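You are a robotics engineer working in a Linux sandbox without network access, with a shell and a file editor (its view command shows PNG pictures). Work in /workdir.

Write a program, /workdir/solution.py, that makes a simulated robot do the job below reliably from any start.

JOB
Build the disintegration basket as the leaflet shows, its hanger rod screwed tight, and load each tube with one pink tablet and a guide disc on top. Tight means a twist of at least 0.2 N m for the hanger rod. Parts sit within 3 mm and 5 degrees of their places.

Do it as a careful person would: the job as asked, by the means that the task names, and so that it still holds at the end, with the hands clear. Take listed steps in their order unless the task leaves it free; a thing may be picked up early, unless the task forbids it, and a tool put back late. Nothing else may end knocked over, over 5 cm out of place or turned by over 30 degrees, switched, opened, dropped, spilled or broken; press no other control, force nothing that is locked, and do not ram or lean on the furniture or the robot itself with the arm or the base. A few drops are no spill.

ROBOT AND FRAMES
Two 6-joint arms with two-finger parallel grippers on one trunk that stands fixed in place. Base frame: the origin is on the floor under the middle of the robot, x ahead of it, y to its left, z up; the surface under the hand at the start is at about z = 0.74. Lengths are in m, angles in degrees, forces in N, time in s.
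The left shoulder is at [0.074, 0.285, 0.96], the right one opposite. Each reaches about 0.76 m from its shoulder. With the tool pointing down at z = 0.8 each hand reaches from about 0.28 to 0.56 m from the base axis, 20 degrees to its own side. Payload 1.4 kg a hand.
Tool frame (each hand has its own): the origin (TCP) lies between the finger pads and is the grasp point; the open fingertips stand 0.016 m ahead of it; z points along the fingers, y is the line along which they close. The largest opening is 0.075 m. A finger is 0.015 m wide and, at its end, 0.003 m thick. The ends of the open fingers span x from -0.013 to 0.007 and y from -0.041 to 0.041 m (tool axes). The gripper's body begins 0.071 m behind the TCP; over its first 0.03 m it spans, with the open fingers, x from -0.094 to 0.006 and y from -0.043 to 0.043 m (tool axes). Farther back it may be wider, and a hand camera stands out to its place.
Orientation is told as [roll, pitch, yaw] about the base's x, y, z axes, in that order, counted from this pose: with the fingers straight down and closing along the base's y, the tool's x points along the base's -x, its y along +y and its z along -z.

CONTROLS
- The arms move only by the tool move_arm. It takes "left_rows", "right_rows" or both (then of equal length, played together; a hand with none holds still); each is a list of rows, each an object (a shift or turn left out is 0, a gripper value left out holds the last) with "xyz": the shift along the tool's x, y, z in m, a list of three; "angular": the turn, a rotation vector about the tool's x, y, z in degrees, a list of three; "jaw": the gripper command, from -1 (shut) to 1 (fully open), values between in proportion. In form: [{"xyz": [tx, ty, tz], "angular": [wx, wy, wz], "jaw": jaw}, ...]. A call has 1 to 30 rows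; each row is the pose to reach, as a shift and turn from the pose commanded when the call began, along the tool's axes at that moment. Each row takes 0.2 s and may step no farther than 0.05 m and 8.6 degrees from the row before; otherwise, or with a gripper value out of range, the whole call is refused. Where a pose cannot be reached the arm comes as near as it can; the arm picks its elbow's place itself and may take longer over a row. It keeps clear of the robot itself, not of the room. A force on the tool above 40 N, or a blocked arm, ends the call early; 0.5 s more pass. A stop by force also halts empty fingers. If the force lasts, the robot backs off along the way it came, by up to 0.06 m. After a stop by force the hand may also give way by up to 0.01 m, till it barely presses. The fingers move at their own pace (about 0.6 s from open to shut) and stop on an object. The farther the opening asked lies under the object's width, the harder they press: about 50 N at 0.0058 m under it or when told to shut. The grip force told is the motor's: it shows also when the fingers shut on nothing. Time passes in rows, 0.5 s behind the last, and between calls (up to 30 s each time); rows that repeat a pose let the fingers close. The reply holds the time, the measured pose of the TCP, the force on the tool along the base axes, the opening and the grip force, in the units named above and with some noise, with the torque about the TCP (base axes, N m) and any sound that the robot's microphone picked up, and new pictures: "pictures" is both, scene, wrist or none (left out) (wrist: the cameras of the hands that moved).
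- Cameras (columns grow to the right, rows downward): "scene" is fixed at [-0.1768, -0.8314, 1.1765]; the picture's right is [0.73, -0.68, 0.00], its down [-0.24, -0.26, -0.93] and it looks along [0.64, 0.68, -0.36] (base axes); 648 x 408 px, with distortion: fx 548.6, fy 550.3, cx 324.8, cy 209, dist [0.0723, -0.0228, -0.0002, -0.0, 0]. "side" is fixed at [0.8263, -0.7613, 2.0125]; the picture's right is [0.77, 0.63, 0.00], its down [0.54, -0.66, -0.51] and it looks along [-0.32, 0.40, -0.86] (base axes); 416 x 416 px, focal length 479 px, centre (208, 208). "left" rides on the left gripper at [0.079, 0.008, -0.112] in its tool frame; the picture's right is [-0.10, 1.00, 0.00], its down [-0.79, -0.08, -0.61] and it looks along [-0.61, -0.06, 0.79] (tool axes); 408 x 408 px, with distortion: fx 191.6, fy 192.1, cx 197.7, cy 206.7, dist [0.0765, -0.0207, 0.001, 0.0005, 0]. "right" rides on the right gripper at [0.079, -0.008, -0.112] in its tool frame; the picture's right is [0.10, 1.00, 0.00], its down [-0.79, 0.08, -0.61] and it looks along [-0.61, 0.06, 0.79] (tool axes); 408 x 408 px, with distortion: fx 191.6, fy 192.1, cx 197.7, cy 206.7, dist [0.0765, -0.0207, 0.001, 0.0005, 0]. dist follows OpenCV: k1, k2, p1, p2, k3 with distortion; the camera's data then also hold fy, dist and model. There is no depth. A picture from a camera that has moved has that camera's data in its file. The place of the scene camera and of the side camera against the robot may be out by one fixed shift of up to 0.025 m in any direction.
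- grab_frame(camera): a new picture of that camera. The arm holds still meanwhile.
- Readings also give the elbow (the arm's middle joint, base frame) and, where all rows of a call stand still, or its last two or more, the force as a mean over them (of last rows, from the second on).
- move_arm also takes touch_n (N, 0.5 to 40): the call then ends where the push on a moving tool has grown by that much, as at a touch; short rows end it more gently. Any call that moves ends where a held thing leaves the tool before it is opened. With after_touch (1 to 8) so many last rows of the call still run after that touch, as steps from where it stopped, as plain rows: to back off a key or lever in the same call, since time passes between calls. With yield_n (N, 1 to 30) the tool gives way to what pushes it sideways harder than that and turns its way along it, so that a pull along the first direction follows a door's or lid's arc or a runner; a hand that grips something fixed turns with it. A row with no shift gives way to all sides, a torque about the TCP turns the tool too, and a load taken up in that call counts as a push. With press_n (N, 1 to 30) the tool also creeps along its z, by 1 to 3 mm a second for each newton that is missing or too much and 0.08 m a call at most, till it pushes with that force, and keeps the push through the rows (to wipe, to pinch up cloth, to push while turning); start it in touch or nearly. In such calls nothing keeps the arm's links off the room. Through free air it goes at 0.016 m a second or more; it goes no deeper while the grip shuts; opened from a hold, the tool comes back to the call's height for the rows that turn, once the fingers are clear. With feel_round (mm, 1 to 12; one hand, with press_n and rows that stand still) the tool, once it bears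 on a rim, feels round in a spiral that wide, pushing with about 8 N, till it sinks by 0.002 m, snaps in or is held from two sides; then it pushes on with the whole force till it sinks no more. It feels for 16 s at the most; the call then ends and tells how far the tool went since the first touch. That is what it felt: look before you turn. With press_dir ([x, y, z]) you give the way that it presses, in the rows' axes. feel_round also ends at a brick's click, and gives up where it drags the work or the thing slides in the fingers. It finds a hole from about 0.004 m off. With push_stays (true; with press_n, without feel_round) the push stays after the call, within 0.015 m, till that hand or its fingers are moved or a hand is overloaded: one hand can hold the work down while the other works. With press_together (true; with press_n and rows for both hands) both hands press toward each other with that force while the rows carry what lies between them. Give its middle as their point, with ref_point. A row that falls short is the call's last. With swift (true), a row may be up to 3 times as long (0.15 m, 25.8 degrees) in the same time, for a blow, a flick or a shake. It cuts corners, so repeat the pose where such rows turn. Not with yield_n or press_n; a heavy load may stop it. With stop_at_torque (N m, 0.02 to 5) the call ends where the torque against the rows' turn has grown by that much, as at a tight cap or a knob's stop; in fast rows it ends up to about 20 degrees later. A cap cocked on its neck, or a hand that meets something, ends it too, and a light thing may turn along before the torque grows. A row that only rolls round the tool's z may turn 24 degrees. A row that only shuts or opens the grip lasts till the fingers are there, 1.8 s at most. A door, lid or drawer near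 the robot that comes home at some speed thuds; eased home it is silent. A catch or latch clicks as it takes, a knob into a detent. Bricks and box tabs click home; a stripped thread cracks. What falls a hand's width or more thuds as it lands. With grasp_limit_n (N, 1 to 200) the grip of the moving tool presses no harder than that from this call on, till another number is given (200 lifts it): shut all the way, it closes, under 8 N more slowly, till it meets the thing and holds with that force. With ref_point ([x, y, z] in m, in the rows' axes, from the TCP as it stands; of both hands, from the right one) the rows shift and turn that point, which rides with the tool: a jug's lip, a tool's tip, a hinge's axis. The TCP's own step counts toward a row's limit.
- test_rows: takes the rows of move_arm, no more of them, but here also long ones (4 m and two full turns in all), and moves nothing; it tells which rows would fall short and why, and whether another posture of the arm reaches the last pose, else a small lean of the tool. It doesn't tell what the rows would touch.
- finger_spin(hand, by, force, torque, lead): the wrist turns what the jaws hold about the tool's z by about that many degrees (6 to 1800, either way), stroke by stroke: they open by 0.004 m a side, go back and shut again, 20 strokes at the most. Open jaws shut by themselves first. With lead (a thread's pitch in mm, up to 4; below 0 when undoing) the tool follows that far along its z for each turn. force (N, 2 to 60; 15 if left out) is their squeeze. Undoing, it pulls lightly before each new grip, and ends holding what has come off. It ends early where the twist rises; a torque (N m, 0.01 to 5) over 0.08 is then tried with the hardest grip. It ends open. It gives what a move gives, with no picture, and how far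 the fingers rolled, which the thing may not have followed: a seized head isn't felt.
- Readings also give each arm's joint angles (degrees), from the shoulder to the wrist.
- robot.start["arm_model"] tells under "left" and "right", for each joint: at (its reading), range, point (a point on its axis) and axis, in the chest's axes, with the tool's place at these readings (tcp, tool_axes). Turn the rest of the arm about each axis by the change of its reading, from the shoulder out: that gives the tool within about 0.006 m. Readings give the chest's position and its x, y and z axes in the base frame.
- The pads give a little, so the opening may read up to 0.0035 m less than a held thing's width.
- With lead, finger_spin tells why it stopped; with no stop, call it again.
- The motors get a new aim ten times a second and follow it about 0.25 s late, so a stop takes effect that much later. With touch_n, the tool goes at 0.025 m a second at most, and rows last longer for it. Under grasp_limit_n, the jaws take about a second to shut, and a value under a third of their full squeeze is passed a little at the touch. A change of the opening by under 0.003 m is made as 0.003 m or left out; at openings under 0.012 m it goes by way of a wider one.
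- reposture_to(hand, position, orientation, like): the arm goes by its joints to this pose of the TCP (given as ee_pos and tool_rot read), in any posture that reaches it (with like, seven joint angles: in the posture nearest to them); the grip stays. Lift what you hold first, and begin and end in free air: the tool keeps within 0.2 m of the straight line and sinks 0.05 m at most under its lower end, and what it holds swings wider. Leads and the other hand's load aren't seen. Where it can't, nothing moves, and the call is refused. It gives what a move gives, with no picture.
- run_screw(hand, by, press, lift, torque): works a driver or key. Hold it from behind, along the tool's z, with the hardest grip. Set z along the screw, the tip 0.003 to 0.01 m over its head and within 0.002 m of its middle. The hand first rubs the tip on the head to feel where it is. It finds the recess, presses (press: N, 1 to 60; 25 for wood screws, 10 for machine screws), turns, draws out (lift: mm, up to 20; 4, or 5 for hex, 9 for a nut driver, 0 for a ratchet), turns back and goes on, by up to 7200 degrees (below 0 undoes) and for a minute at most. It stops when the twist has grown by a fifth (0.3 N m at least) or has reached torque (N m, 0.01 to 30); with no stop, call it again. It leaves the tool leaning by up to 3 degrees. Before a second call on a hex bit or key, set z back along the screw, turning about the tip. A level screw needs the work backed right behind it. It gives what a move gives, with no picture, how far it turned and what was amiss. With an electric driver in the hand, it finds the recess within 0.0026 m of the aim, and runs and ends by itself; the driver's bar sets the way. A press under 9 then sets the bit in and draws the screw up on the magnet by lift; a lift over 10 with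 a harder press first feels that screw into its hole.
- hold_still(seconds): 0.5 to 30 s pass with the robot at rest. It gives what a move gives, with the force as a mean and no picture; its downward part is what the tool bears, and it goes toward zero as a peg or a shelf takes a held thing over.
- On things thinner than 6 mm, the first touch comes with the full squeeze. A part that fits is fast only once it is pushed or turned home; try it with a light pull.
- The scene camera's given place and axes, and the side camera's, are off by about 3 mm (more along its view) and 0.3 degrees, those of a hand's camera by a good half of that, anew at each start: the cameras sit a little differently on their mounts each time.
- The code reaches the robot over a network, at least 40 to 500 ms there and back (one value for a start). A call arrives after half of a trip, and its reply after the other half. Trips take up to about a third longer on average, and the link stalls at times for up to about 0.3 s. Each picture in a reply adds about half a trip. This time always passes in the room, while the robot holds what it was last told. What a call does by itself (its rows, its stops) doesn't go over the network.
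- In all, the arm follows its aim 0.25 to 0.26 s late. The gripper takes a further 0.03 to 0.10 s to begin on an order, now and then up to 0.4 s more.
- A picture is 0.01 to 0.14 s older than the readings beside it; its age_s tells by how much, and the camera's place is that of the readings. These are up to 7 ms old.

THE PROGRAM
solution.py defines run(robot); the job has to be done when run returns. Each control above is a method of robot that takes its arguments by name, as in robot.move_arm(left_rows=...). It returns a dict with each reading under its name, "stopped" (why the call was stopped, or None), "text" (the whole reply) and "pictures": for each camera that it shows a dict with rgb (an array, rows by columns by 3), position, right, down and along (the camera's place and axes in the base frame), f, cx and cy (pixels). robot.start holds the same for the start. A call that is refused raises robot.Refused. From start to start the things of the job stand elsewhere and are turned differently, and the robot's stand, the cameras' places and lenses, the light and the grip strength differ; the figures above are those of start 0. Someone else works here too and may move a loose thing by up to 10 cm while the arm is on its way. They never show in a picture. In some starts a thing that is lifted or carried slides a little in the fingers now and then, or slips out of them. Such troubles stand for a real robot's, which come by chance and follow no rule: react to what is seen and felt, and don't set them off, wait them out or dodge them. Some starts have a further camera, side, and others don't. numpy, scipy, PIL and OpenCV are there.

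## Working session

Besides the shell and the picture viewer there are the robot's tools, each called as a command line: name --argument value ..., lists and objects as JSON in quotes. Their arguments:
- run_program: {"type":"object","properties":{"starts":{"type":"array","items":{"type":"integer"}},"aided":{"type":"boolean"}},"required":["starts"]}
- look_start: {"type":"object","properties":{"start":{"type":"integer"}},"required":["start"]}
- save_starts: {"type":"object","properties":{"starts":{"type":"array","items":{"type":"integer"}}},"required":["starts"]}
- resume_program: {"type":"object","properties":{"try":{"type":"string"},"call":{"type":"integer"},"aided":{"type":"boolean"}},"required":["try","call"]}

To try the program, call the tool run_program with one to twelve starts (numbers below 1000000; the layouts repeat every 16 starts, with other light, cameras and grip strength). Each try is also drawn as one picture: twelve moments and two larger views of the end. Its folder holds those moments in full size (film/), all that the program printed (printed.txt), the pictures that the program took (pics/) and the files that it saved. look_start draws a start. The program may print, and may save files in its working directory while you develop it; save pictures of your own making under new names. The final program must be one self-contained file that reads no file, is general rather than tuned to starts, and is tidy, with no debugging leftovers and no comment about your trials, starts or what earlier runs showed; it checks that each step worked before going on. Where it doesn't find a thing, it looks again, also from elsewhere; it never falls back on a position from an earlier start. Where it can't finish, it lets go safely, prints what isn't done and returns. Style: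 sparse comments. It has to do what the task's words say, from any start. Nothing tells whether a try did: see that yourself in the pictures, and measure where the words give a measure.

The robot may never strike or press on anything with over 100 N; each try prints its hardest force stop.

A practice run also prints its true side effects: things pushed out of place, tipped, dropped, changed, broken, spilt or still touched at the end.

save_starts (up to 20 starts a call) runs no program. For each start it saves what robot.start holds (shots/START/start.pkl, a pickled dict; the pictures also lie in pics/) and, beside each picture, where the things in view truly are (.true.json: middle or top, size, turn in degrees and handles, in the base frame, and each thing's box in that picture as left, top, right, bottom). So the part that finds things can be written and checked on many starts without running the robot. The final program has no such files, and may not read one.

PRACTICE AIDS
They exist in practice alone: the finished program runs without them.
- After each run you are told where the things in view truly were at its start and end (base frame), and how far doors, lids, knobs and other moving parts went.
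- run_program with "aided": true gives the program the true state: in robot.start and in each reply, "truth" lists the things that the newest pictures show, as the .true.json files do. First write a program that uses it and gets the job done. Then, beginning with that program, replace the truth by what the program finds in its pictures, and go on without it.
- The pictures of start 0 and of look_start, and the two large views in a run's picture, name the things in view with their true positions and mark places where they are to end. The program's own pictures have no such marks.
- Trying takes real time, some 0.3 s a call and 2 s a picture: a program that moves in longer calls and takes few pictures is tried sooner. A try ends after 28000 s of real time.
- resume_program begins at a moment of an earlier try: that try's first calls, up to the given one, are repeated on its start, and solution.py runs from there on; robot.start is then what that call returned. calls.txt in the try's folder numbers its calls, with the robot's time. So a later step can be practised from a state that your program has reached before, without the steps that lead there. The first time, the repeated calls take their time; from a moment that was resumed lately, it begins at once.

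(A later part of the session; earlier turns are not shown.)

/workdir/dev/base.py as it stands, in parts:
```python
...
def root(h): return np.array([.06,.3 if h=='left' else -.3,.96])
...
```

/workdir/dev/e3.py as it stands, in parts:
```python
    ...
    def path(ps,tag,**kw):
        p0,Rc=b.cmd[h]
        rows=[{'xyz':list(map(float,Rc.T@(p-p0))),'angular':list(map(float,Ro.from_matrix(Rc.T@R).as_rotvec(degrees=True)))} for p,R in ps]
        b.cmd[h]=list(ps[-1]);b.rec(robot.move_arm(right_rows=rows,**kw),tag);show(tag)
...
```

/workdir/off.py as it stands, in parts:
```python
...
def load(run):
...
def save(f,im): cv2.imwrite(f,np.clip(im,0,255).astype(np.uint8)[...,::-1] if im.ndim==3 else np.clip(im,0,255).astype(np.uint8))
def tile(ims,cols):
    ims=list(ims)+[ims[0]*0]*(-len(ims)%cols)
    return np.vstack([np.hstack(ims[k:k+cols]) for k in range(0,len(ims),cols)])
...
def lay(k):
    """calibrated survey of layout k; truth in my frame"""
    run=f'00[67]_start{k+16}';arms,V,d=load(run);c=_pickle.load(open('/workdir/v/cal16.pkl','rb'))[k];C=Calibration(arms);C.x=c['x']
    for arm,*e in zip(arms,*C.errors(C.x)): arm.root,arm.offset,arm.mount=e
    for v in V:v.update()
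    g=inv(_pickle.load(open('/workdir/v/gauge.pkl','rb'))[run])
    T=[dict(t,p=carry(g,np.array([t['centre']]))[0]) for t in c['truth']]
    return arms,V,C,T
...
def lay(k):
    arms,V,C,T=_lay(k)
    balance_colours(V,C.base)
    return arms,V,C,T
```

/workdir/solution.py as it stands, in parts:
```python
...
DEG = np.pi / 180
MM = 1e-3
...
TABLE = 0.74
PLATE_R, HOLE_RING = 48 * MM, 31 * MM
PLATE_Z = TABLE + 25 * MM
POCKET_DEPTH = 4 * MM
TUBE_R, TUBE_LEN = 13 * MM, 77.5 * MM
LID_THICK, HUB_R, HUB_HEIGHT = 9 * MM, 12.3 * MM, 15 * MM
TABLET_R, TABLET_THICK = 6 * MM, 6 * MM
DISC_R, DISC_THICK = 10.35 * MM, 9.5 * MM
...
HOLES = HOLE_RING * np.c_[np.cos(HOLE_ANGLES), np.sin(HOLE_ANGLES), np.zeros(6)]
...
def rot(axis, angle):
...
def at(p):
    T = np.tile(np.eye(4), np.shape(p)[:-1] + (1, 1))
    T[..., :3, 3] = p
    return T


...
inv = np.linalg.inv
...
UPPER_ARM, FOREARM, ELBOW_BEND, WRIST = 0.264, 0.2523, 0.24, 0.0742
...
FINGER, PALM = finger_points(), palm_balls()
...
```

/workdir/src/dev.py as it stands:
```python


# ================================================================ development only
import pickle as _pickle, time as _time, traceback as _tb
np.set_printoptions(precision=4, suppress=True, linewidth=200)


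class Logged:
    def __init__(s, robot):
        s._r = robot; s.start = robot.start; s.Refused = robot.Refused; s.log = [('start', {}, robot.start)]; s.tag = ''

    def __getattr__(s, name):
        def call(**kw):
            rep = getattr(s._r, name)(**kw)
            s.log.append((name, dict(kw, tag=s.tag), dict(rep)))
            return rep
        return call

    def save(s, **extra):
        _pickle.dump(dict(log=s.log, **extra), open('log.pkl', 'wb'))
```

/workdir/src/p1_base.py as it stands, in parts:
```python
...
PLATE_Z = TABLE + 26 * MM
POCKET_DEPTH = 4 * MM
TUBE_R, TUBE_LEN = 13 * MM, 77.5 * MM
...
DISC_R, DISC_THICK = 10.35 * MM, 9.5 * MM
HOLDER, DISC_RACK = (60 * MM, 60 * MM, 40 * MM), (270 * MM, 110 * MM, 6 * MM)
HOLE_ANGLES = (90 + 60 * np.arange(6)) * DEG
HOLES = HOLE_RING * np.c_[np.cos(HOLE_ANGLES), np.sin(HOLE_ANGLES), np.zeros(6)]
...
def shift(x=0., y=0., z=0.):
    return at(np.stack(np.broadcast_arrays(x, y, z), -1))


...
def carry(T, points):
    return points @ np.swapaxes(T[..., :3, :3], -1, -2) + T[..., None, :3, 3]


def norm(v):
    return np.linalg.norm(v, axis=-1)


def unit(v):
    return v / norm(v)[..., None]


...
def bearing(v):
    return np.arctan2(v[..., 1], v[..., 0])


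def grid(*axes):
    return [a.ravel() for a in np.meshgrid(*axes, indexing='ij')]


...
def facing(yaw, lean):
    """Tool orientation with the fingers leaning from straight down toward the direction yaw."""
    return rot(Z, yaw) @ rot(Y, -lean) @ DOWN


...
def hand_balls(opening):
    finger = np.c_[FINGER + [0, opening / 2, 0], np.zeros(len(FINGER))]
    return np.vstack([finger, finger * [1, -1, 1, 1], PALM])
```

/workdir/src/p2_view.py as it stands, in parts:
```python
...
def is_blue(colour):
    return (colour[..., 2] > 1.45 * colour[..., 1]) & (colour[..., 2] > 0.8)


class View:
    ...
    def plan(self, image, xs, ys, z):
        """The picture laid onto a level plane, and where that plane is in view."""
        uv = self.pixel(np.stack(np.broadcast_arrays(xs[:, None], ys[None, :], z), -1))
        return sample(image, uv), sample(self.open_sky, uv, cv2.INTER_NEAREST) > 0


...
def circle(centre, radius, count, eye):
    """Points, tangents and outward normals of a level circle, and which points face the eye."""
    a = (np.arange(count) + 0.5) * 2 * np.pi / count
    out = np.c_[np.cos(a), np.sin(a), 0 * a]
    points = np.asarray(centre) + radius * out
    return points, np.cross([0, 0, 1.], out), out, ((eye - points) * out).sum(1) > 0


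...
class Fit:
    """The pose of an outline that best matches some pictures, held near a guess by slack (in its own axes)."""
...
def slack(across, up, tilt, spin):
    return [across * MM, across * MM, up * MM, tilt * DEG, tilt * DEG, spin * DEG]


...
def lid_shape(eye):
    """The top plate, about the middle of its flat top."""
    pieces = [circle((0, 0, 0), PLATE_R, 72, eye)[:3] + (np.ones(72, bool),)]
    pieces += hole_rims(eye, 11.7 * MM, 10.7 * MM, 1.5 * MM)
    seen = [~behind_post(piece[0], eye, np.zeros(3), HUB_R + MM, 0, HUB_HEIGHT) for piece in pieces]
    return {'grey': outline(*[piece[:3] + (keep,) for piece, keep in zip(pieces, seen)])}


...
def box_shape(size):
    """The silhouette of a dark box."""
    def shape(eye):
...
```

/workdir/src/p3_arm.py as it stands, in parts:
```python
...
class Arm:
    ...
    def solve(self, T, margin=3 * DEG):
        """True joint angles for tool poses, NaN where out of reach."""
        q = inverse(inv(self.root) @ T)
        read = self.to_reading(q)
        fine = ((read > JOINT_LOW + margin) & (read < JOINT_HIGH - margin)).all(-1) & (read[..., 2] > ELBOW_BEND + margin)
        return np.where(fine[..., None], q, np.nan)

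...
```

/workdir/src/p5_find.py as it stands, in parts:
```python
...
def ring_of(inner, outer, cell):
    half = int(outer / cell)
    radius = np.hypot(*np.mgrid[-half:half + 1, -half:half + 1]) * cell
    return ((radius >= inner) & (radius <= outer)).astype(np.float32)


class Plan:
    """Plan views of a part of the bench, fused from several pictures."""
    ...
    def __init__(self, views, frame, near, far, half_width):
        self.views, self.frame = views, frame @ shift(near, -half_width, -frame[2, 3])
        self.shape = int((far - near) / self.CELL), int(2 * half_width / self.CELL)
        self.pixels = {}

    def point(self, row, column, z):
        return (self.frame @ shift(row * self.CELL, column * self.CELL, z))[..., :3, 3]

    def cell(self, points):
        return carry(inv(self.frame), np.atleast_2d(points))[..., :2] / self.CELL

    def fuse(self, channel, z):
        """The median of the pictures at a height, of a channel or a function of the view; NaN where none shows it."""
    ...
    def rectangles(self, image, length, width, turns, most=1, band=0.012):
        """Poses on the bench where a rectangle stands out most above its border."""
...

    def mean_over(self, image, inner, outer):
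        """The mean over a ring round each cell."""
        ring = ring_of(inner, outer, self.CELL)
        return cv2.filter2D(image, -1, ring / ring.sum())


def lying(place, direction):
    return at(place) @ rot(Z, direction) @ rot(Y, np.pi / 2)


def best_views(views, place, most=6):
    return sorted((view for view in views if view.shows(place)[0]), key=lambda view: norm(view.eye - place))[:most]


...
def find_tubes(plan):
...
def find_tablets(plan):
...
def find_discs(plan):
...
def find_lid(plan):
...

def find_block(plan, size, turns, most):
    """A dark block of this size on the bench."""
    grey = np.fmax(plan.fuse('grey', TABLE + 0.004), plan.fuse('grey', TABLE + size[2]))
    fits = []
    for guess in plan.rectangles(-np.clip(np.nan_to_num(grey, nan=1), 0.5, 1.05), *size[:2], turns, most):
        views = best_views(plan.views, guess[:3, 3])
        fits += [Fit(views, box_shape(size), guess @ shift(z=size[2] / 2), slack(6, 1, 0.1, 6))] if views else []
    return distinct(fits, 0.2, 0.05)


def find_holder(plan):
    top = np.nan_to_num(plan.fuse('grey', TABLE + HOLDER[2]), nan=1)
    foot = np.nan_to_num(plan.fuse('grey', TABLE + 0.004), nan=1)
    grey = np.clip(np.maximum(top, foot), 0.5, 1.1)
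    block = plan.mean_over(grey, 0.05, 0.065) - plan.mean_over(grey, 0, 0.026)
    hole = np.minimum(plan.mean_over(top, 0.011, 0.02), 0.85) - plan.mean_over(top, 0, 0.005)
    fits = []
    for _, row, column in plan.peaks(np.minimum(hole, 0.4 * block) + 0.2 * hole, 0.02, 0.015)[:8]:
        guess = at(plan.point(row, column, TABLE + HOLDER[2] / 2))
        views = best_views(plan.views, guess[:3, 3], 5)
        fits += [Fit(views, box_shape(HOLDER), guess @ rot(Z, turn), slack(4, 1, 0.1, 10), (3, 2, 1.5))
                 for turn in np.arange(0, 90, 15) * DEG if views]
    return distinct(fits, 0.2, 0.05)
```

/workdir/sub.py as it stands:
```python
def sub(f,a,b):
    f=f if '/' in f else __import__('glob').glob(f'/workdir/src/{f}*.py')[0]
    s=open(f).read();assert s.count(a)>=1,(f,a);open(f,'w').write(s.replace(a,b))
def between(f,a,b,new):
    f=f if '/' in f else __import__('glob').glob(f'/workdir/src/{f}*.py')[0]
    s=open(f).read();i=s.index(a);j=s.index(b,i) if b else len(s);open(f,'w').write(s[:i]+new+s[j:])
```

View /workdir/v/a.png

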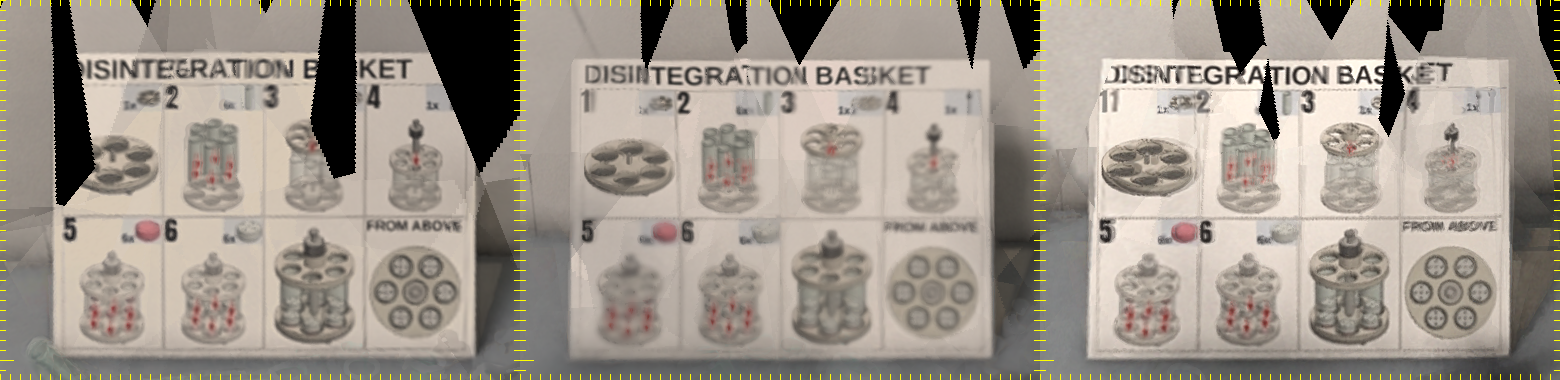

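```bash
cd /workdir && cat > e.py <<'E'
from sub import *
sub('p1','HOLDER, DISC_RACK =','ROD_R, ROD_LEN, KNOB_R, KNOB_HEIGHT, BUTTON_HEIGHT = 6 * MM, 85 * MM, 13 * MM, 15.5 * MM, 18 * MM\nHOLDER, DISC_RACK =')
sub('p1','POCKET_DEPTH = 4 * MM','POCKET_DEPTH, RECESS_DEPTH = 6 * MM, 4 * MM')
between('p5','def find_block','def find_holder','''def find_disc_rack(plan):
    dark = -np.clip(np.nan_to_num(plan.fuse('grey', TABLE + 0.004), nan=1), 0.5, 1.05)
    return [Fit(best_views(plan.views, guess[:3, 3]), box_shape(DISC_RACK), guess @ shift(z=DISC_RACK[2] / 2), slack(6, 1, 0.1, 4))
            for guess in plan.rectangles(dark, *DISC_RACK[:2], np.arange(0, 180, 3) * DEG, 3) if best_views(plan.views, guess[:3, 3])]


def find_leaflet_foot(plan):
    """The middle of the leaflet's lower edge, with x pointing behind it."""
    grey = np.clip(np.nan_to_num(plan.fuse('grey', TABLE + 0.003), nan=1), 0.9, 1.5)
    grey[:int(plan.cell(plan.middle)[0, 0] + 0.06 / plan.CELL)] = 1
    u, v = np.mgrid[-110:111, -110:111] * plan.CELL
    best = (0, 0, 0, 0)
    for turn in np.arange(-30, 30.1, 1.5) * DEG:
        behind, along = u * np.cos(turn) + v * np.sin(turn), v * np.cos(turn) - u * np.sin(turn)
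        step = np.sign(behind) * (abs(behind) < 0.012) * (abs(along) < 0.21)
        _, score, _, (column, row) = cv2.minMaxLoc(cv2.filter2D(grey, -1, np.float32(step / abs(step).sum())))
        best = max(best, (score, row, column, turn))
    return at(plan.point(best[1], best[2], TABLE)) @ rot(Z, bearing(plan.frame[:3, 0]) + best[3]) if best[0] > 0.06 else None


''')
sub('p5','''        self.pixels = {}
''','''        self.middle, self.pixels = frame[:3, 3], {}
''')
sub('p5','''    def mean_over''','''    def patches(self, mask, least):
        """Rectangles (pose, length, width) round the parts of a mask that are wider than least, the largest first."""
        mask = cv2.morphologyEx(mask.astype(np.uint8), cv2.MORPH_OPEN, ring_of(0, least / 2, self.CELL).astype(np.uint8))
        contours = cv2.findContours(mask, cv2.RETR_EXTERNAL, cv2.CHAIN_APPROX_NONE)[0]
        for contour in sorted(contours, key=cv2.contourArea, reverse=True):
            (row, column), size, turn = cv2.minAreaRect(contour[..., ::-1].copy())
            yield (at(self.point(row, column, TABLE)) @ rot(Z, bearing(self.frame[:3, 0]) + turn * DEG),
                   *(np.array(size) + 1) * self.CELL)

    def mean_over''')
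E
python e.py
cat > src/p6_plan.py <<'E'


# ---------------------------------------------------------------- what stands on the bench

class Solid:
    """A box about its middle, or a cylinder along its z."""

    def __init__(self, pose, size, is_round=False):
        self.pose, self.half, self.is_round = pose, np.array(size) / 2, is_round

    def distance(self, points):
        local = abs((points - self.pose[:3, 3]) @ self.pose[:3, :3])
        x, y, z = local[..., 0] - self.half[0], local[..., 1] - self.half[1], local[..., 2] - self.half[2]
        if self.is_round:
            x, y = np.hypot(local[..., 0], local[..., 1]) - self.half[0], -1.
        outside = np.sqrt(np.maximum(x, 0) ** 2 + np.maximum(y, 0) ** 2 + np.maximum(z, 0) ** 2)
        return outside + np.minimum(np.maximum(np.maximum(x, y), z), 0)


def block(foot, length, width, height):
    return Solid(foot @ shift(z=height / 2), (length, width, height))


def post(foot, radius, height):
    return Solid(foot @ shift(z=height / 2), (2 * radius, 2 * radius, height), True)


def clearance(solids, tools, balls, far=0.03):
    """For each tool pose, the smallest gap (up to far) between balls that ride on it and the bench or the solids."""
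    points = carry(tools, balls[:, :3])
    gap = np.minimum((points[..., 2] - balls[:, 3]).min(-1) - TABLE, far)
    for group in np.array_split(np.argsort(balls[:, 2]), min(4, len(balls))):
        middle = balls[group, :3].mean(0)
        bound = (norm(balls[group, :3] - middle) + balls[group, 3]).max()
        middles = carry(tools, middle[None])[..., 0, :]
        for solid in solids:
            near = solid.distance(middles) < bound + gap
            if near.any():
                gap[near] = np.minimum(gap[near], (solid.distance(points[near][:, group]) - balls[group, 3]).min(-1))
    return gap


def grip(lean, height, ahead=0., deep=9 * MM):
    """The tool in a thing's frame: the point (ahead, deep) of the fingers lies on the thing's axis at this height."""
    return shift(z=height) @ facing(0, lean * DEG) @ shift(-ahead, 0, -deep)


def tip_grip(lean, lowest):
    """A grip with the lowest corner of the fingers at a given height, and near the thing's axis."""
    tool = grip(lean, 0, np.clip(lean / 6, -5.5, 5.5) * MM, 13.5 * MM)
    return shift(z=lowest - carry(tool, FINGER)[:, 2].min()) @ tool


class Kind:
    """A kind of part: its cylinders (radius, bottom, top), how it looks, and the grips that suit it, each with a cost."""

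    def __init__(self, name, parts, width, shape, grips, spins=24, reversible=True, lift=0.035):
        self.name, self.parts, self.width, self.shape, self.lift = name, parts, width, shape, lift
        self.grips, self.grip_costs = map(np.array, zip(*grips))
        self.turns = rot(Z, np.arange(spins) * 2 * np.pi / spins)
        if reversible:
            self.turns = np.vstack([self.turns, rot(X, np.pi) @ self.turns])
        rings = [circle((0, 0, z), radius, 8 + 10 * (radius > 0.02), np.zeros(3))[0] for radius, low, high in parts
                 for z in np.linspace(low, high, int((high - low) / 0.02) + 2)]
        self.balls = np.pad(np.vstack(rings), ((0, 0), (0, 1)))

    def solids(self, pose):
        return [post(pose @ shift(z=low), radius, high - low) for radius, low, high in self.parts]


LEANS = range(0, 61, 5)
TUBE = Kind('tube', [(TUBE_R, -TUBE_LEN / 2, TUBE_LEN / 2)], 2 * TUBE_R, tube_shape,
            [(grip(lean, TUBE_LEN / 2 - depth * MM), cost) for lean in range(-70, 76, 5)
             for depth, cost in ((2, 1.5), (12, 0), (26, 0.3)) if lean > 0 or lean % 10 == 0], spins=36)
LID = Kind('top plate', [(PLATE_R, -LID_THICK, 0), (HUB_R, 0, HUB_HEIGHT)], 2 * HUB_R, lid_shape,
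           [(rot(Z, spin * DEG) @ tip_grip(lean, 2.5 * MM), 0) for lean in LEANS for spin in range(0, 60, 10)],
           spins=6, reversible=False)
ROD = Kind('rod', [(ROD_R, -ROD_LEN, KNOB_HEIGHT + BUTTON_HEIGHT), (KNOB_R, 0, KNOB_HEIGHT)], 2 * KNOB_R, None,
           [(grip(lean, 9 * MM), 0) for lean in LEANS], spins=36, reversible=False, lift=0.05)
TABLET = Kind('tablet', [(TABLET_R, -TABLET_THICK / 2, TABLET_THICK / 2)], 2 * TABLET_R, tablet_shape,
              [(tip_grip(lean, -1.7 * MM), 0) for lean in LEANS] + [(grip(lean, 0, 3 * MM, 14 * MM), 1) for lean in range(-80, -10, 10)],
              spins=36)
DISC = Kind('disc', [(DISC_R, -DISC_THICK / 2, DISC_THICK / 2)], 2 * DISC_R, disc_shape,
            [(tip_grip(lean, -1 * MM), 0) for lean in LEANS] + [(grip(lean, 0, 0, 12 * MM), 1) for lean in range(-80, -10, 10)],
            spins=36)


class Thing:
    def __init__(self, kind, pose):
        self.kind, self.pose = kind, pose
        self.failures = 0

    @property
    def place(self):
        return self.pose[:3, 3]

    @property
    def solids(self):
        return self.kind.solids(self.pose)


def furniture(plan, base, discs):
    """The stand, the racks, the leaflet and other blocks on the bench."""
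    foot = base @ shift(z=TABLE - PLATE_Z)
    solids = [block(foot, 0.14, 0.14, 0.012), block(foot, 0.112, 0.112, 0.019), post(foot, PLATE_R, PLATE_Z - TABLE),
              post(base, 0.004, 0.016)]
    for pose, length, width in itertools.islice(plan.patches(plan.fuse(lambda view: np.float32(is_blue(view.colour)), TABLE + 0.008) > 0.5, 0.04), 1):
        solids += [block(pose, length, width, 0.008), block(pose, length - 0.045, width - 0.045, 0.015)]
    racks = [(sum(block(fit.pose, *DISC_RACK).distance(disc.place) < 0.02 for disc in discs), fit.quality, fit.pose)
             for fit in find_disc_rack(plan)]
    if racks:
        pose = max(racks, key=lambda rack: rack[:2])[2]
        pose = at([*pose[:2, 3], TABLE]) @ rot(Z, bearing(pose[:3, 0]))
        side = np.sign(sum(np.sign((disc.place - pose[:3, 3]) @ pose[:3, 1]) for disc in discs) + 0.5)
        solids += [block(pose, *DISC_RACK), block(pose @ shift(y=0.03 * side), DISC_RACK[0], 0.017, 0.014),
                   block(pose @ shift(y=-0.031 * side), DISC_RACK[0], 0.012, 0.014)]
    leaflet = find_leaflet_foot(plan)
    if leaflet is not None:
        solids.append(block(leaflet @ rot(Y, 28 * DEG) @ shift(0.1, 0, -0.01), 0.2, 0.45, 0.32))
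    dark = np.fmax(plan.fuse('grey', TABLE + 0.004), plan.fuse('grey', TABLE + 0.03)) < 0.72
    places = plan.point(*np.indices(plan.shape), TABLE)
    dark &= (np.minimum.reduce([solid.distance(places) for solid in solids]) > 0.03) & (carry(inv(foot), places)[..., 0] > -0.2)
    solids += [block(pose, length, width, 0.1) for pose, length, width in plan.patches(dark, 0.04) if max(length, width) > 0.1]
    return solids


# ---------------------------------------------------------------- planning

TRUNK = block(shift(-0.02, 0, 0), 0.32, 0.44, 1.4)


class Goal:
    """Where a thing is to be taken or let go; the hand comes straight down to it from rise above."""

    def __init__(self, kind, pose, solids, rise, gape):
        self.kind, self.pose, self.solids, self.rise, self.gape = kind, pose, solids, rise, gape
        self.tables = {}

    def judge(self, arm, tools):
        """The cost of each tool pose: infinite where it is out of reach or something is in the way."""
        costs = np.full(len(tools), np.inf)
        q, q_above = arm.solve(tools), arm.solve(shift(z=self.rise) @ tools)
        which = np.flatnonzero(~np.isnan(q + q_above).any(-1))
        hand = hand_balls(self.kind.width + self.gape)
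        solids = self.solids + [TRUNK]
        which = which[clearance(solids + self.kind.solids(self.pose), tools[which], hand, 0.001) > 0.5 * MM]
        lifts = shift(z=np.r_[0.006, np.arange(0.025, self.rise + 0.015, 0.025)])
        gap = clearance(solids, lifts[:, None] @ tools[which], hand, 0.012).min(0)
        body_gap = clearance(solids, lifts[:, None] @ tools[which], PALM, 0.025).min(0)
        q, straightest = q[which], np.minimum(q, q_above)[which, 2] - ELBOW_BEND
        eye = (tools[which] @ arm.mount)[:, :3, 3] - self.pose[:3, 3]
        cost = (0.008 / np.maximum(gap, 1e-4) + 0.02 / np.maximum(body_gap, 1e-4) + (20 * DEG / straightest) ** 1.5
                + (abs(q[:, 4:]) / [1.3, 1.7]).sum(1) ** 2 + 2 * np.maximum(0.5 - unit(eye)[:, 2], 0) / 0.3)
        costs[which] = np.where((gap > 1 * MM) & (body_gap > 4 * MM), cost, np.inf)
        return costs

    def options(self, arm, grips):
        """For each grip, the lowest cost and the tool pose that has it."""
        tools = self.pose @ self.kind.turns[None] @ grips[:, None]
        costs = self.judge(arm, tools.reshape(-1, 4, 4)).reshape(tools.shape[:2])
        return costs.min(1), tools[np.arange(len(grips)), costs.argmin(1)]

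    def table(self, arm):
        if arm not in self.tables:
            self.tables[arm] = self.options(arm, self.kind.grips)
        return self.tables[arm]


def best_leg(arms, start, end):
    """The best way to carry a thing from one goal to another in one grip."""
    legs = []
    for arm in arms:
        (there, picks), (back, places) = start.table(arm), end.table(arm)
        costs = there + back + start.kind.grip_costs
        k = costs.argmin()
        legs.append(SimpleNamespace(cost=costs[k], arm=arm, pick=picks[k], place=places[k], end=end))
    return min(legs, key=lambda leg: leg.cost)


def first_leg(arms, start, end, rests):
    """The first leg of the cheapest journey, which may set the thing down once or twice to take it anew."""
    best = best_leg(arms, start, end)
    cost, stop_cost = best.cost, 6
    if cost > 14:
        firsts = [leg for leg in (best_leg(arms, start, rest) for rest in rests()) if leg.cost < np.inf]
        lasts = [(best_leg(arms, rest, end).cost, rest) for rest in rests()]
        for leg in firsts:
            onward = min(last + (0 if rest is leg.end else stop_cost + best_leg(arms, leg.end, rest).cost)
                         for last, rest in lasts)
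            if leg.cost + stop_cost + onward < cost:
                best, cost = leg, leg.cost + stop_cost + onward
    return best if cost < np.inf else None


def free_spots(arms, solids, base, count=4):
    """Open places on the bench in easy reach of an arm."""
    u, v = grid(np.arange(-0.18, 0.1, 0.015), np.arange(-0.45, 0.45, 0.015))
    places = carry(base, np.c_[u, v, 0 * u + TABLE - PLATE_Z])
    room = np.minimum.reduce([solid.distance(places) for solid in solids + [TRUNK]])
    reach = np.array([norm((places - arm.root[:3, 3])[:, :2]) for arm in arms])
    merit = np.minimum(room, 0.08) - 0.4 * np.maximum(abs(reach - 0.38).min(0) - 0.05, 0) - 0.03 * reach.max(0)
    spots = []
    for k in np.argsort(-merit):
        if len(spots) < count and room[k] > 0.03 and all(norm(places[k] - spot) > 0.09 for spot in spots):
            spots.append(places[k])
    return spots


def rests_for(kind, spots, solids):
    """Ways to set a thing down for a new grip."""
    height = -min(low for _, low, _ in kind.parts)
    poses = [at(spot) @ shift(z=height + drop) for spot in spots for drop in ((0, 0.009) if height < 0.006 else (0,))]
    if kind is TUBE:
        poses += [lying(spot + [0, 0, TUBE_R], turn * DEG) for spot in spots for turn in range(0, 180, 30)]
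    return [Goal(kind, pose, solids, kind.lift, 0.01) for pose in poses if kind is not ROD
            and min(solid.distance(carry(pose, kind.balls[:, :3])).min() for solid in solids) > 0.012]
E
cat > t16.py <<'E'
exec(open('off.py').read())
import functools
def site(k):
  f=f'v/site{k}.pkl'
  arms,V,C,T=lay(k)
  if not os.path.exists(f):
    P=Plan(V,C.base,-.26,.36,.64)
    tubes=[x.pose for x in find_tubes(P)[:6]];discs=[x.pose for x in find_discs(P)[:6]];lid=find_lid(P)[0].pose
    H=[h for h in find_holder(P) if abs(carry(inv(C.base),h.place[None])[0,1])<.3][0].pose
    S=furniture(P,C.base,[Thing(DISC,d) for d in discs])
    tabs=[x.pose for x in find_tablets(P) if min(s.distance(x.place) for s in S if s.half[2]>.04)>.003][:6]
    g=np.nan_to_num(P.fuse('grey',.744))*120
    _pickle.dump((tubes,discs,lid,H,S,tabs,g,P.frame),open(f,'wb'))
  return (arms,C)+_pickle.load(open(f,'rb'))
if __name__=='__main__':
 ims=[]
 for k in range(16):
  arms,C,tubes,discs,lid,H,S,tabs,g,F=site(k)
  I=np.indices(g.shape);pl=(F@shift(I[0]*.002,I[1]*.002,.742))[...,:3,3];im=np.dstack([g]*3)
  for s,c in [(s,(255,0,0)) for s in S]+[(Solid(H,HOLDER),(255,255,0))]:
    im[abs(s.distance(pl)-.002)<.0015]=c
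  for L,c in((tubes,(0,255,0)),(discs,(0,0,255)),(tabs,(255,0,255)),([lid],(0,255,255))):
    for p in L: u=carry(inv(F),p[None,:3,3])[0]/.002;cv2.circle(im,(int(u[1]),int(u[0])),8,c,2)
  ims.append(cv2.resize(im[::-1,::-1].astype(np.float32),None,fx=.7,fy=.7,interpolation=cv2.INTER_AREA))
 save('v/a.png',tile(ims,4))
E
time python t16.py
```

```text
real	2m7.343s
user	2m8.252s
sys	0m3.804s
```

View /workdir/v/a.png

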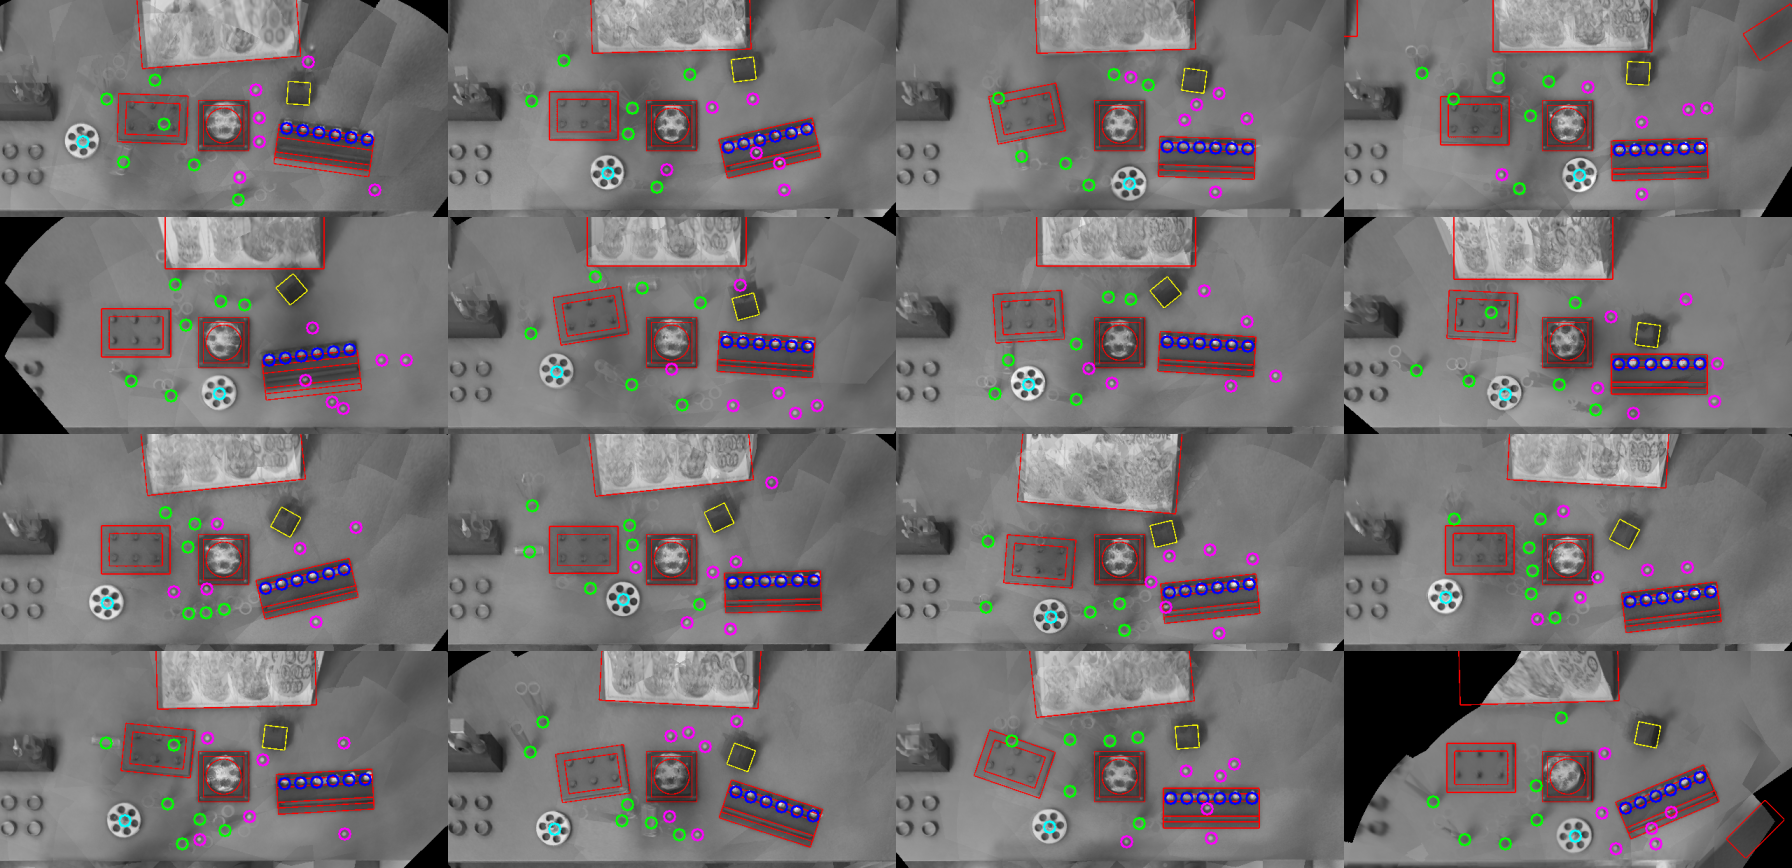

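```bash
cd /workdir && cat > e.py <<'E'
from sub import *
between('p5','def find_disc_rack','def find_leaflet_foot','''def find_disc_rack(plan, discs):
    """The dark rack under the row of discs."""
    dark = -np.clip(np.nan_to_num(plan.fuse('grey', TABLE + 0.004), nan=1), 0.5, 1.05)
    guesses = plan.rectangles(dark, *DISC_RACK[:2], np.arange(0, 180, 3) * DEG, 3)
    if len(discs) > 1:
        a, b = max(itertools.combinations(discs, 2), key=lambda pair: norm(pair[0] - pair[1]))
        guesses += [at([*(a + b)[:2] / 2, TABLE]) @ rot(Z, bearing(a - b)) @ shift(y=side * RAIL_OFFSET) for side in (-1, 1)]
    fits = [Fit(best_views(plan.views, guess[:3, 3]), box_shape(DISC_RACK), guess @ shift(z=DISC_RACK[2] / 2), slack(4, 1, 0.1, 3), (3, 2, 1.5))
            for guess in guesses if best_views(plan.views, guess[:3, 3])]
    best = max(fits, key=lambda fit: fit.quality + 0.1 * sum(norm(disc - fit.place) < 0.13 for disc in discs), default=None)
    return best and at([*best.place[:2], TABLE]) @ rot(Z, bearing(best.pose[:3, 0]))


''')
sub('p1','HOLE_ANGLES =','RAIL_OFFSET = 30 * MM\nHOLE_ANGLES =')
between('p6','    racks = [','    leaflet = find','''    rack = find_disc_rack(plan, discs)
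    if rack is not None:
        rail = RAIL_OFFSET * np.sign(sum(np.sign((disc - rack[:3, 3]) @ rack[:3, 1]) for disc in discs) + 0.5)
        solids += [block(rack, *DISC_RACK), block(rack @ shift(y=rail), DISC_RACK[0], 0.017, 0.014),
                   block(rack @ shift(y=-rail), DISC_RACK[0], 0.012, 0.014)]
''')
between('p6','    dark = np.fmax(','    return solids','''    places = plan.point(*np.indices(plan.shape), TABLE)
    dark = cv2.morphologyEx(np.uint8(plan.fuse('grey', TABLE + 0.004) < 0.76), cv2.MORPH_CLOSE, np.ones((7, 7))) > 0
    dark &= (np.minimum.reduce([solid.distance(places) for solid in solids]) > 0.03) & (abs(carry(inv(foot), places)[..., 0]) < 0.19)
    blocks = [block(pose, length, width, 0.1) for pose, length, width in plan.patches(dark, 0.04) if max(length, width) > 0.11]
    solids += [solid for solid in blocks if all(solid.distance(place) > 0 for place in taken)]
''')
sub('p6','def furniture(plan, base, discs):','def furniture(plan, base, discs, taken):')
E
python e.py; rm v/site*.pkl
sed -i 's/S=furniture(P,C.base,\[Thing(DISC,d) for d in discs\])/S=furniture(P,C.base,[d[:3,3] for d in discs],[p[:3,3] for p in tubes+discs+[lid,H]])/' t16.py
cat > t17.py <<'E'
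exec(open('t16.py').read().split("if __name__")[0])
def show(leg,end):
  if leg is None: return 'NONE'
  T=leg.pick;lean=np.arccos(-T[2,2])/DEG
  return f"{leg.arm.side[0]}{lean:.0f}:{leg.cost:.0f}{'' if leg.end is end else '*'}"
for k in list(map(int,sys.argv[1:])) or range(16):
  arms,C,tubes,discs,lid,H,S,tabs,g,F=site(k);t0=_time.time()
  B=C.base;S=S+[Solid(H,HOLDER)]
  def snap(T,h):
    T=at(T[:3,3]);T[2,3]=TABLE+h+min((0,.006,.014),key=lambda z:abs(TABLE+h+z-T[2,3]));return T
  things=[Thing(TUBE,p) for p in tubes]+[Thing(LID,lid),Thing(ROD,at([*H[:2,3],.829]))]+[Thing(TABLET,snap(p,.003)) for p in tabs]+[Thing(DISC,snap(p,.00475)) for p in discs]
  L=B@shift(z=TUBE_LEN-POCKET_DEPTH-RECESS_DEPTH+LID_THICK)
  def sol(but): return S+[s for t in things if t is not but for s in t.solids]
  out=f'{k} nb{len(S)-11}'
  def go(t,pose,rise,gape):
    global out
    start=Goal(t.kind,t.pose,sol(t),t.kind.lift,.01);end=Goal(t.kind,pose,sol(t),rise,gape)
    leg=first_leg(arms,start,end,functools.cache(lambda:rests_for(t.kind,free_spots(arms,sol(t),B),sol(t))))
    out+=' '+show(leg,end);t.pose=pose
  for t,h in zip(things[:6],(4,5,0,3,2,1) if 0 else (4,5,3,2,1,0)): go(t,B@at(HOLES[h])@shift(z=TUBE_LEN/2-POCKET_DEPTH),.09,.006)
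  out+=' |';go(things[6],L,.025,.01);go(things[7],L@shift(z=HUB_HEIGHT+.004),.095,.01);out+=' |'
  for t,h in zip(things[8:14],range(6)): go(t,L@at(HOLES[h])@shift(z=.004),.025,.006);t.pose=shift(z=-.07)@t.pose
  out+=' |'
  for t,h in zip(things[14:],range(6)): go(t,L@at(HOLES[h])@shift(z=.0022),.025,.006);t.pose=shift(z=-.07)@t.pose
  print(out,f'{_time.time()-t0:.0f}s',flush=True)
E
(python t17.py 0 1 2 3 4 5 6 7 > v/o1.txt &  python t17.py 8 9 10 11 12 13 14 15 > v/o2.txt; wait); cat v/o1.txt v/o2.txt
```

```text
0 nb3 r35:9 r35:6 r35:4 l46:5 l45:7 r35:6 | l45:6 r30:4 | r30:6 r0:5 r30:5 r30:6 r25:5 r50:14 | r30:6 r30:5 r30:4 r30:6 r30:5 r30:4 4s
1 nb1 r35:3 l35:4 l35:5 l35:3 l35:4 l25:6 | l30:3 r30:4 | r15:5 r5:5 r30:5 r25:6 r15:5 r20:4 | r15:4 r0:5 r30:4 r30:5 r15:5 r25:4 5s
2 nb1 l35:4 l35:4 l29:7 r30:5 l35:4 l25:6 | r30:3 r30:4 | r30:6 r25:5 r30:5 r0:5 r15:5 r20:4 | r25:5 r0:5 r30:4 r30:5 l30:4 r25:4 5s
3 nb0 r35:3 r15:4 r35:3 l35:3 l19:8 l25:6 | r30:3 r30:3 | r15:5 r0:5 r30:5 r0:5 r10:5 r15:4 | r5:4 r0:5 r30:4 r0:5 r5:4 r25:4 6s
4 nb1 l35:3 l30:5 l35:4 l35:3 l0:4 l40:6 | l30:3 l45:7 | l30:6 l30:5 NONE l40:7 l50:13 l15:4 | l10:5 l30:4 l30:4 l5:4 l30:4 l25:4 5s
5 nb1 r40:4 l45:7 r35:3 NONE NONE r40:6 | l35:4 r35:5 | r30:6 r30:6 r30:5 r30:6 r45:10 NONE | r40:11 r30:5 r30:4 r35:7 r35:8 r30:4 9s
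6 nb1 l40:5 l35:5 l29:8 l35:3 l30:4 l40:6 | l30:3 r40:6 | l25:6 r30:6 r30:5 r25:6 r30:6 r30:6 | r35:7 r35:7 r30:4 r30:5 r45:14 r30:4 5s
7 nb1 l35:3 l35:5 l35:4 l35:3 l0:4 l40:6 | l29:3 l40:6 | l30:6 l30:5 l0:5 r40:7 r40:8 r30:4* | l10:5 NONE NONE NONE l30:4 NONE 7s
8 nb1 l35:4 r30:5 r35:4 l35:3 r15:4 r35:6 | l30:3 r30:4 | l45:11 l30:5 r40:7 r0:5 r20:5 r20:4 | r20:5 r0:5 r30:4 r0:5 r20:5 r25:4 5s
9 nb1 l45:5 r20:4 r35:3 l35:4 l25:8 r35:6 | r30:3 r30:4 | r10:5 r0:5 r30:6 r0:5 r15:5 r40:11 | r10:4 r0:5 r30:4 r0:5 r15:4 r25:4 5s
10 nb1 l35:3 l35:4 l35:5 l35:3 r20:4 NONE | r25:3 r30:5 | r20:4 r25:5 r25:5 r25:5 r20:4 r30:3 | r20:4 r15:5 r30:3 l30:4 l30:3 6s
11 nb1 r35:3 r30:5 l46:8 l40:5 r15:4 r35:6 | l30:4 r30:3 | r35:8 r25:5 r30:5 r0:5 r15:5 r30:8 | r15:5 r0:5 r30:4 r0:5 r20:5 r25:4 4s
12 nb1 r35:3 r10:4 r35:3 l35:3 r10:4 l31:8* | r30:3 r25:3 | r10:5 r0:5 l35:7 r25:5 r15:4 r15:4 | r5:4 r0:5 r30:4 r0:5 r5:4 r25:4 9s
13 nb1 l50:6 l19:8 l36:5 l35:3 l19:7 l40:6 | l30:3 r45:8 | r50:12 NONE l50:13 l30:6 l30:5 r50:9* | l35:7 l30:5 r35:5 r45:8 l45:11 r45:12 4s
14 nb1 l35:3 l30:4 r35:3 l35:3 l30:4 l20:6 | l30:3 r30:4 | r25:5 l30:5 r30:5 r0:5 l25:5 r25:5 | r25:5 l30:4 r30:4 l15:4 r20:6 r25:4 7s
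15 nb1 r50:6 r50:8 l45:6 l45:6 r70:12 NONE | r35:4 r40:6 | r30:4* r35:7 r35:6 r30:6 r35:6 r45:12 | r40:7 l45:8 r35:6 r30:4 r45:10 r45:12 7s
```

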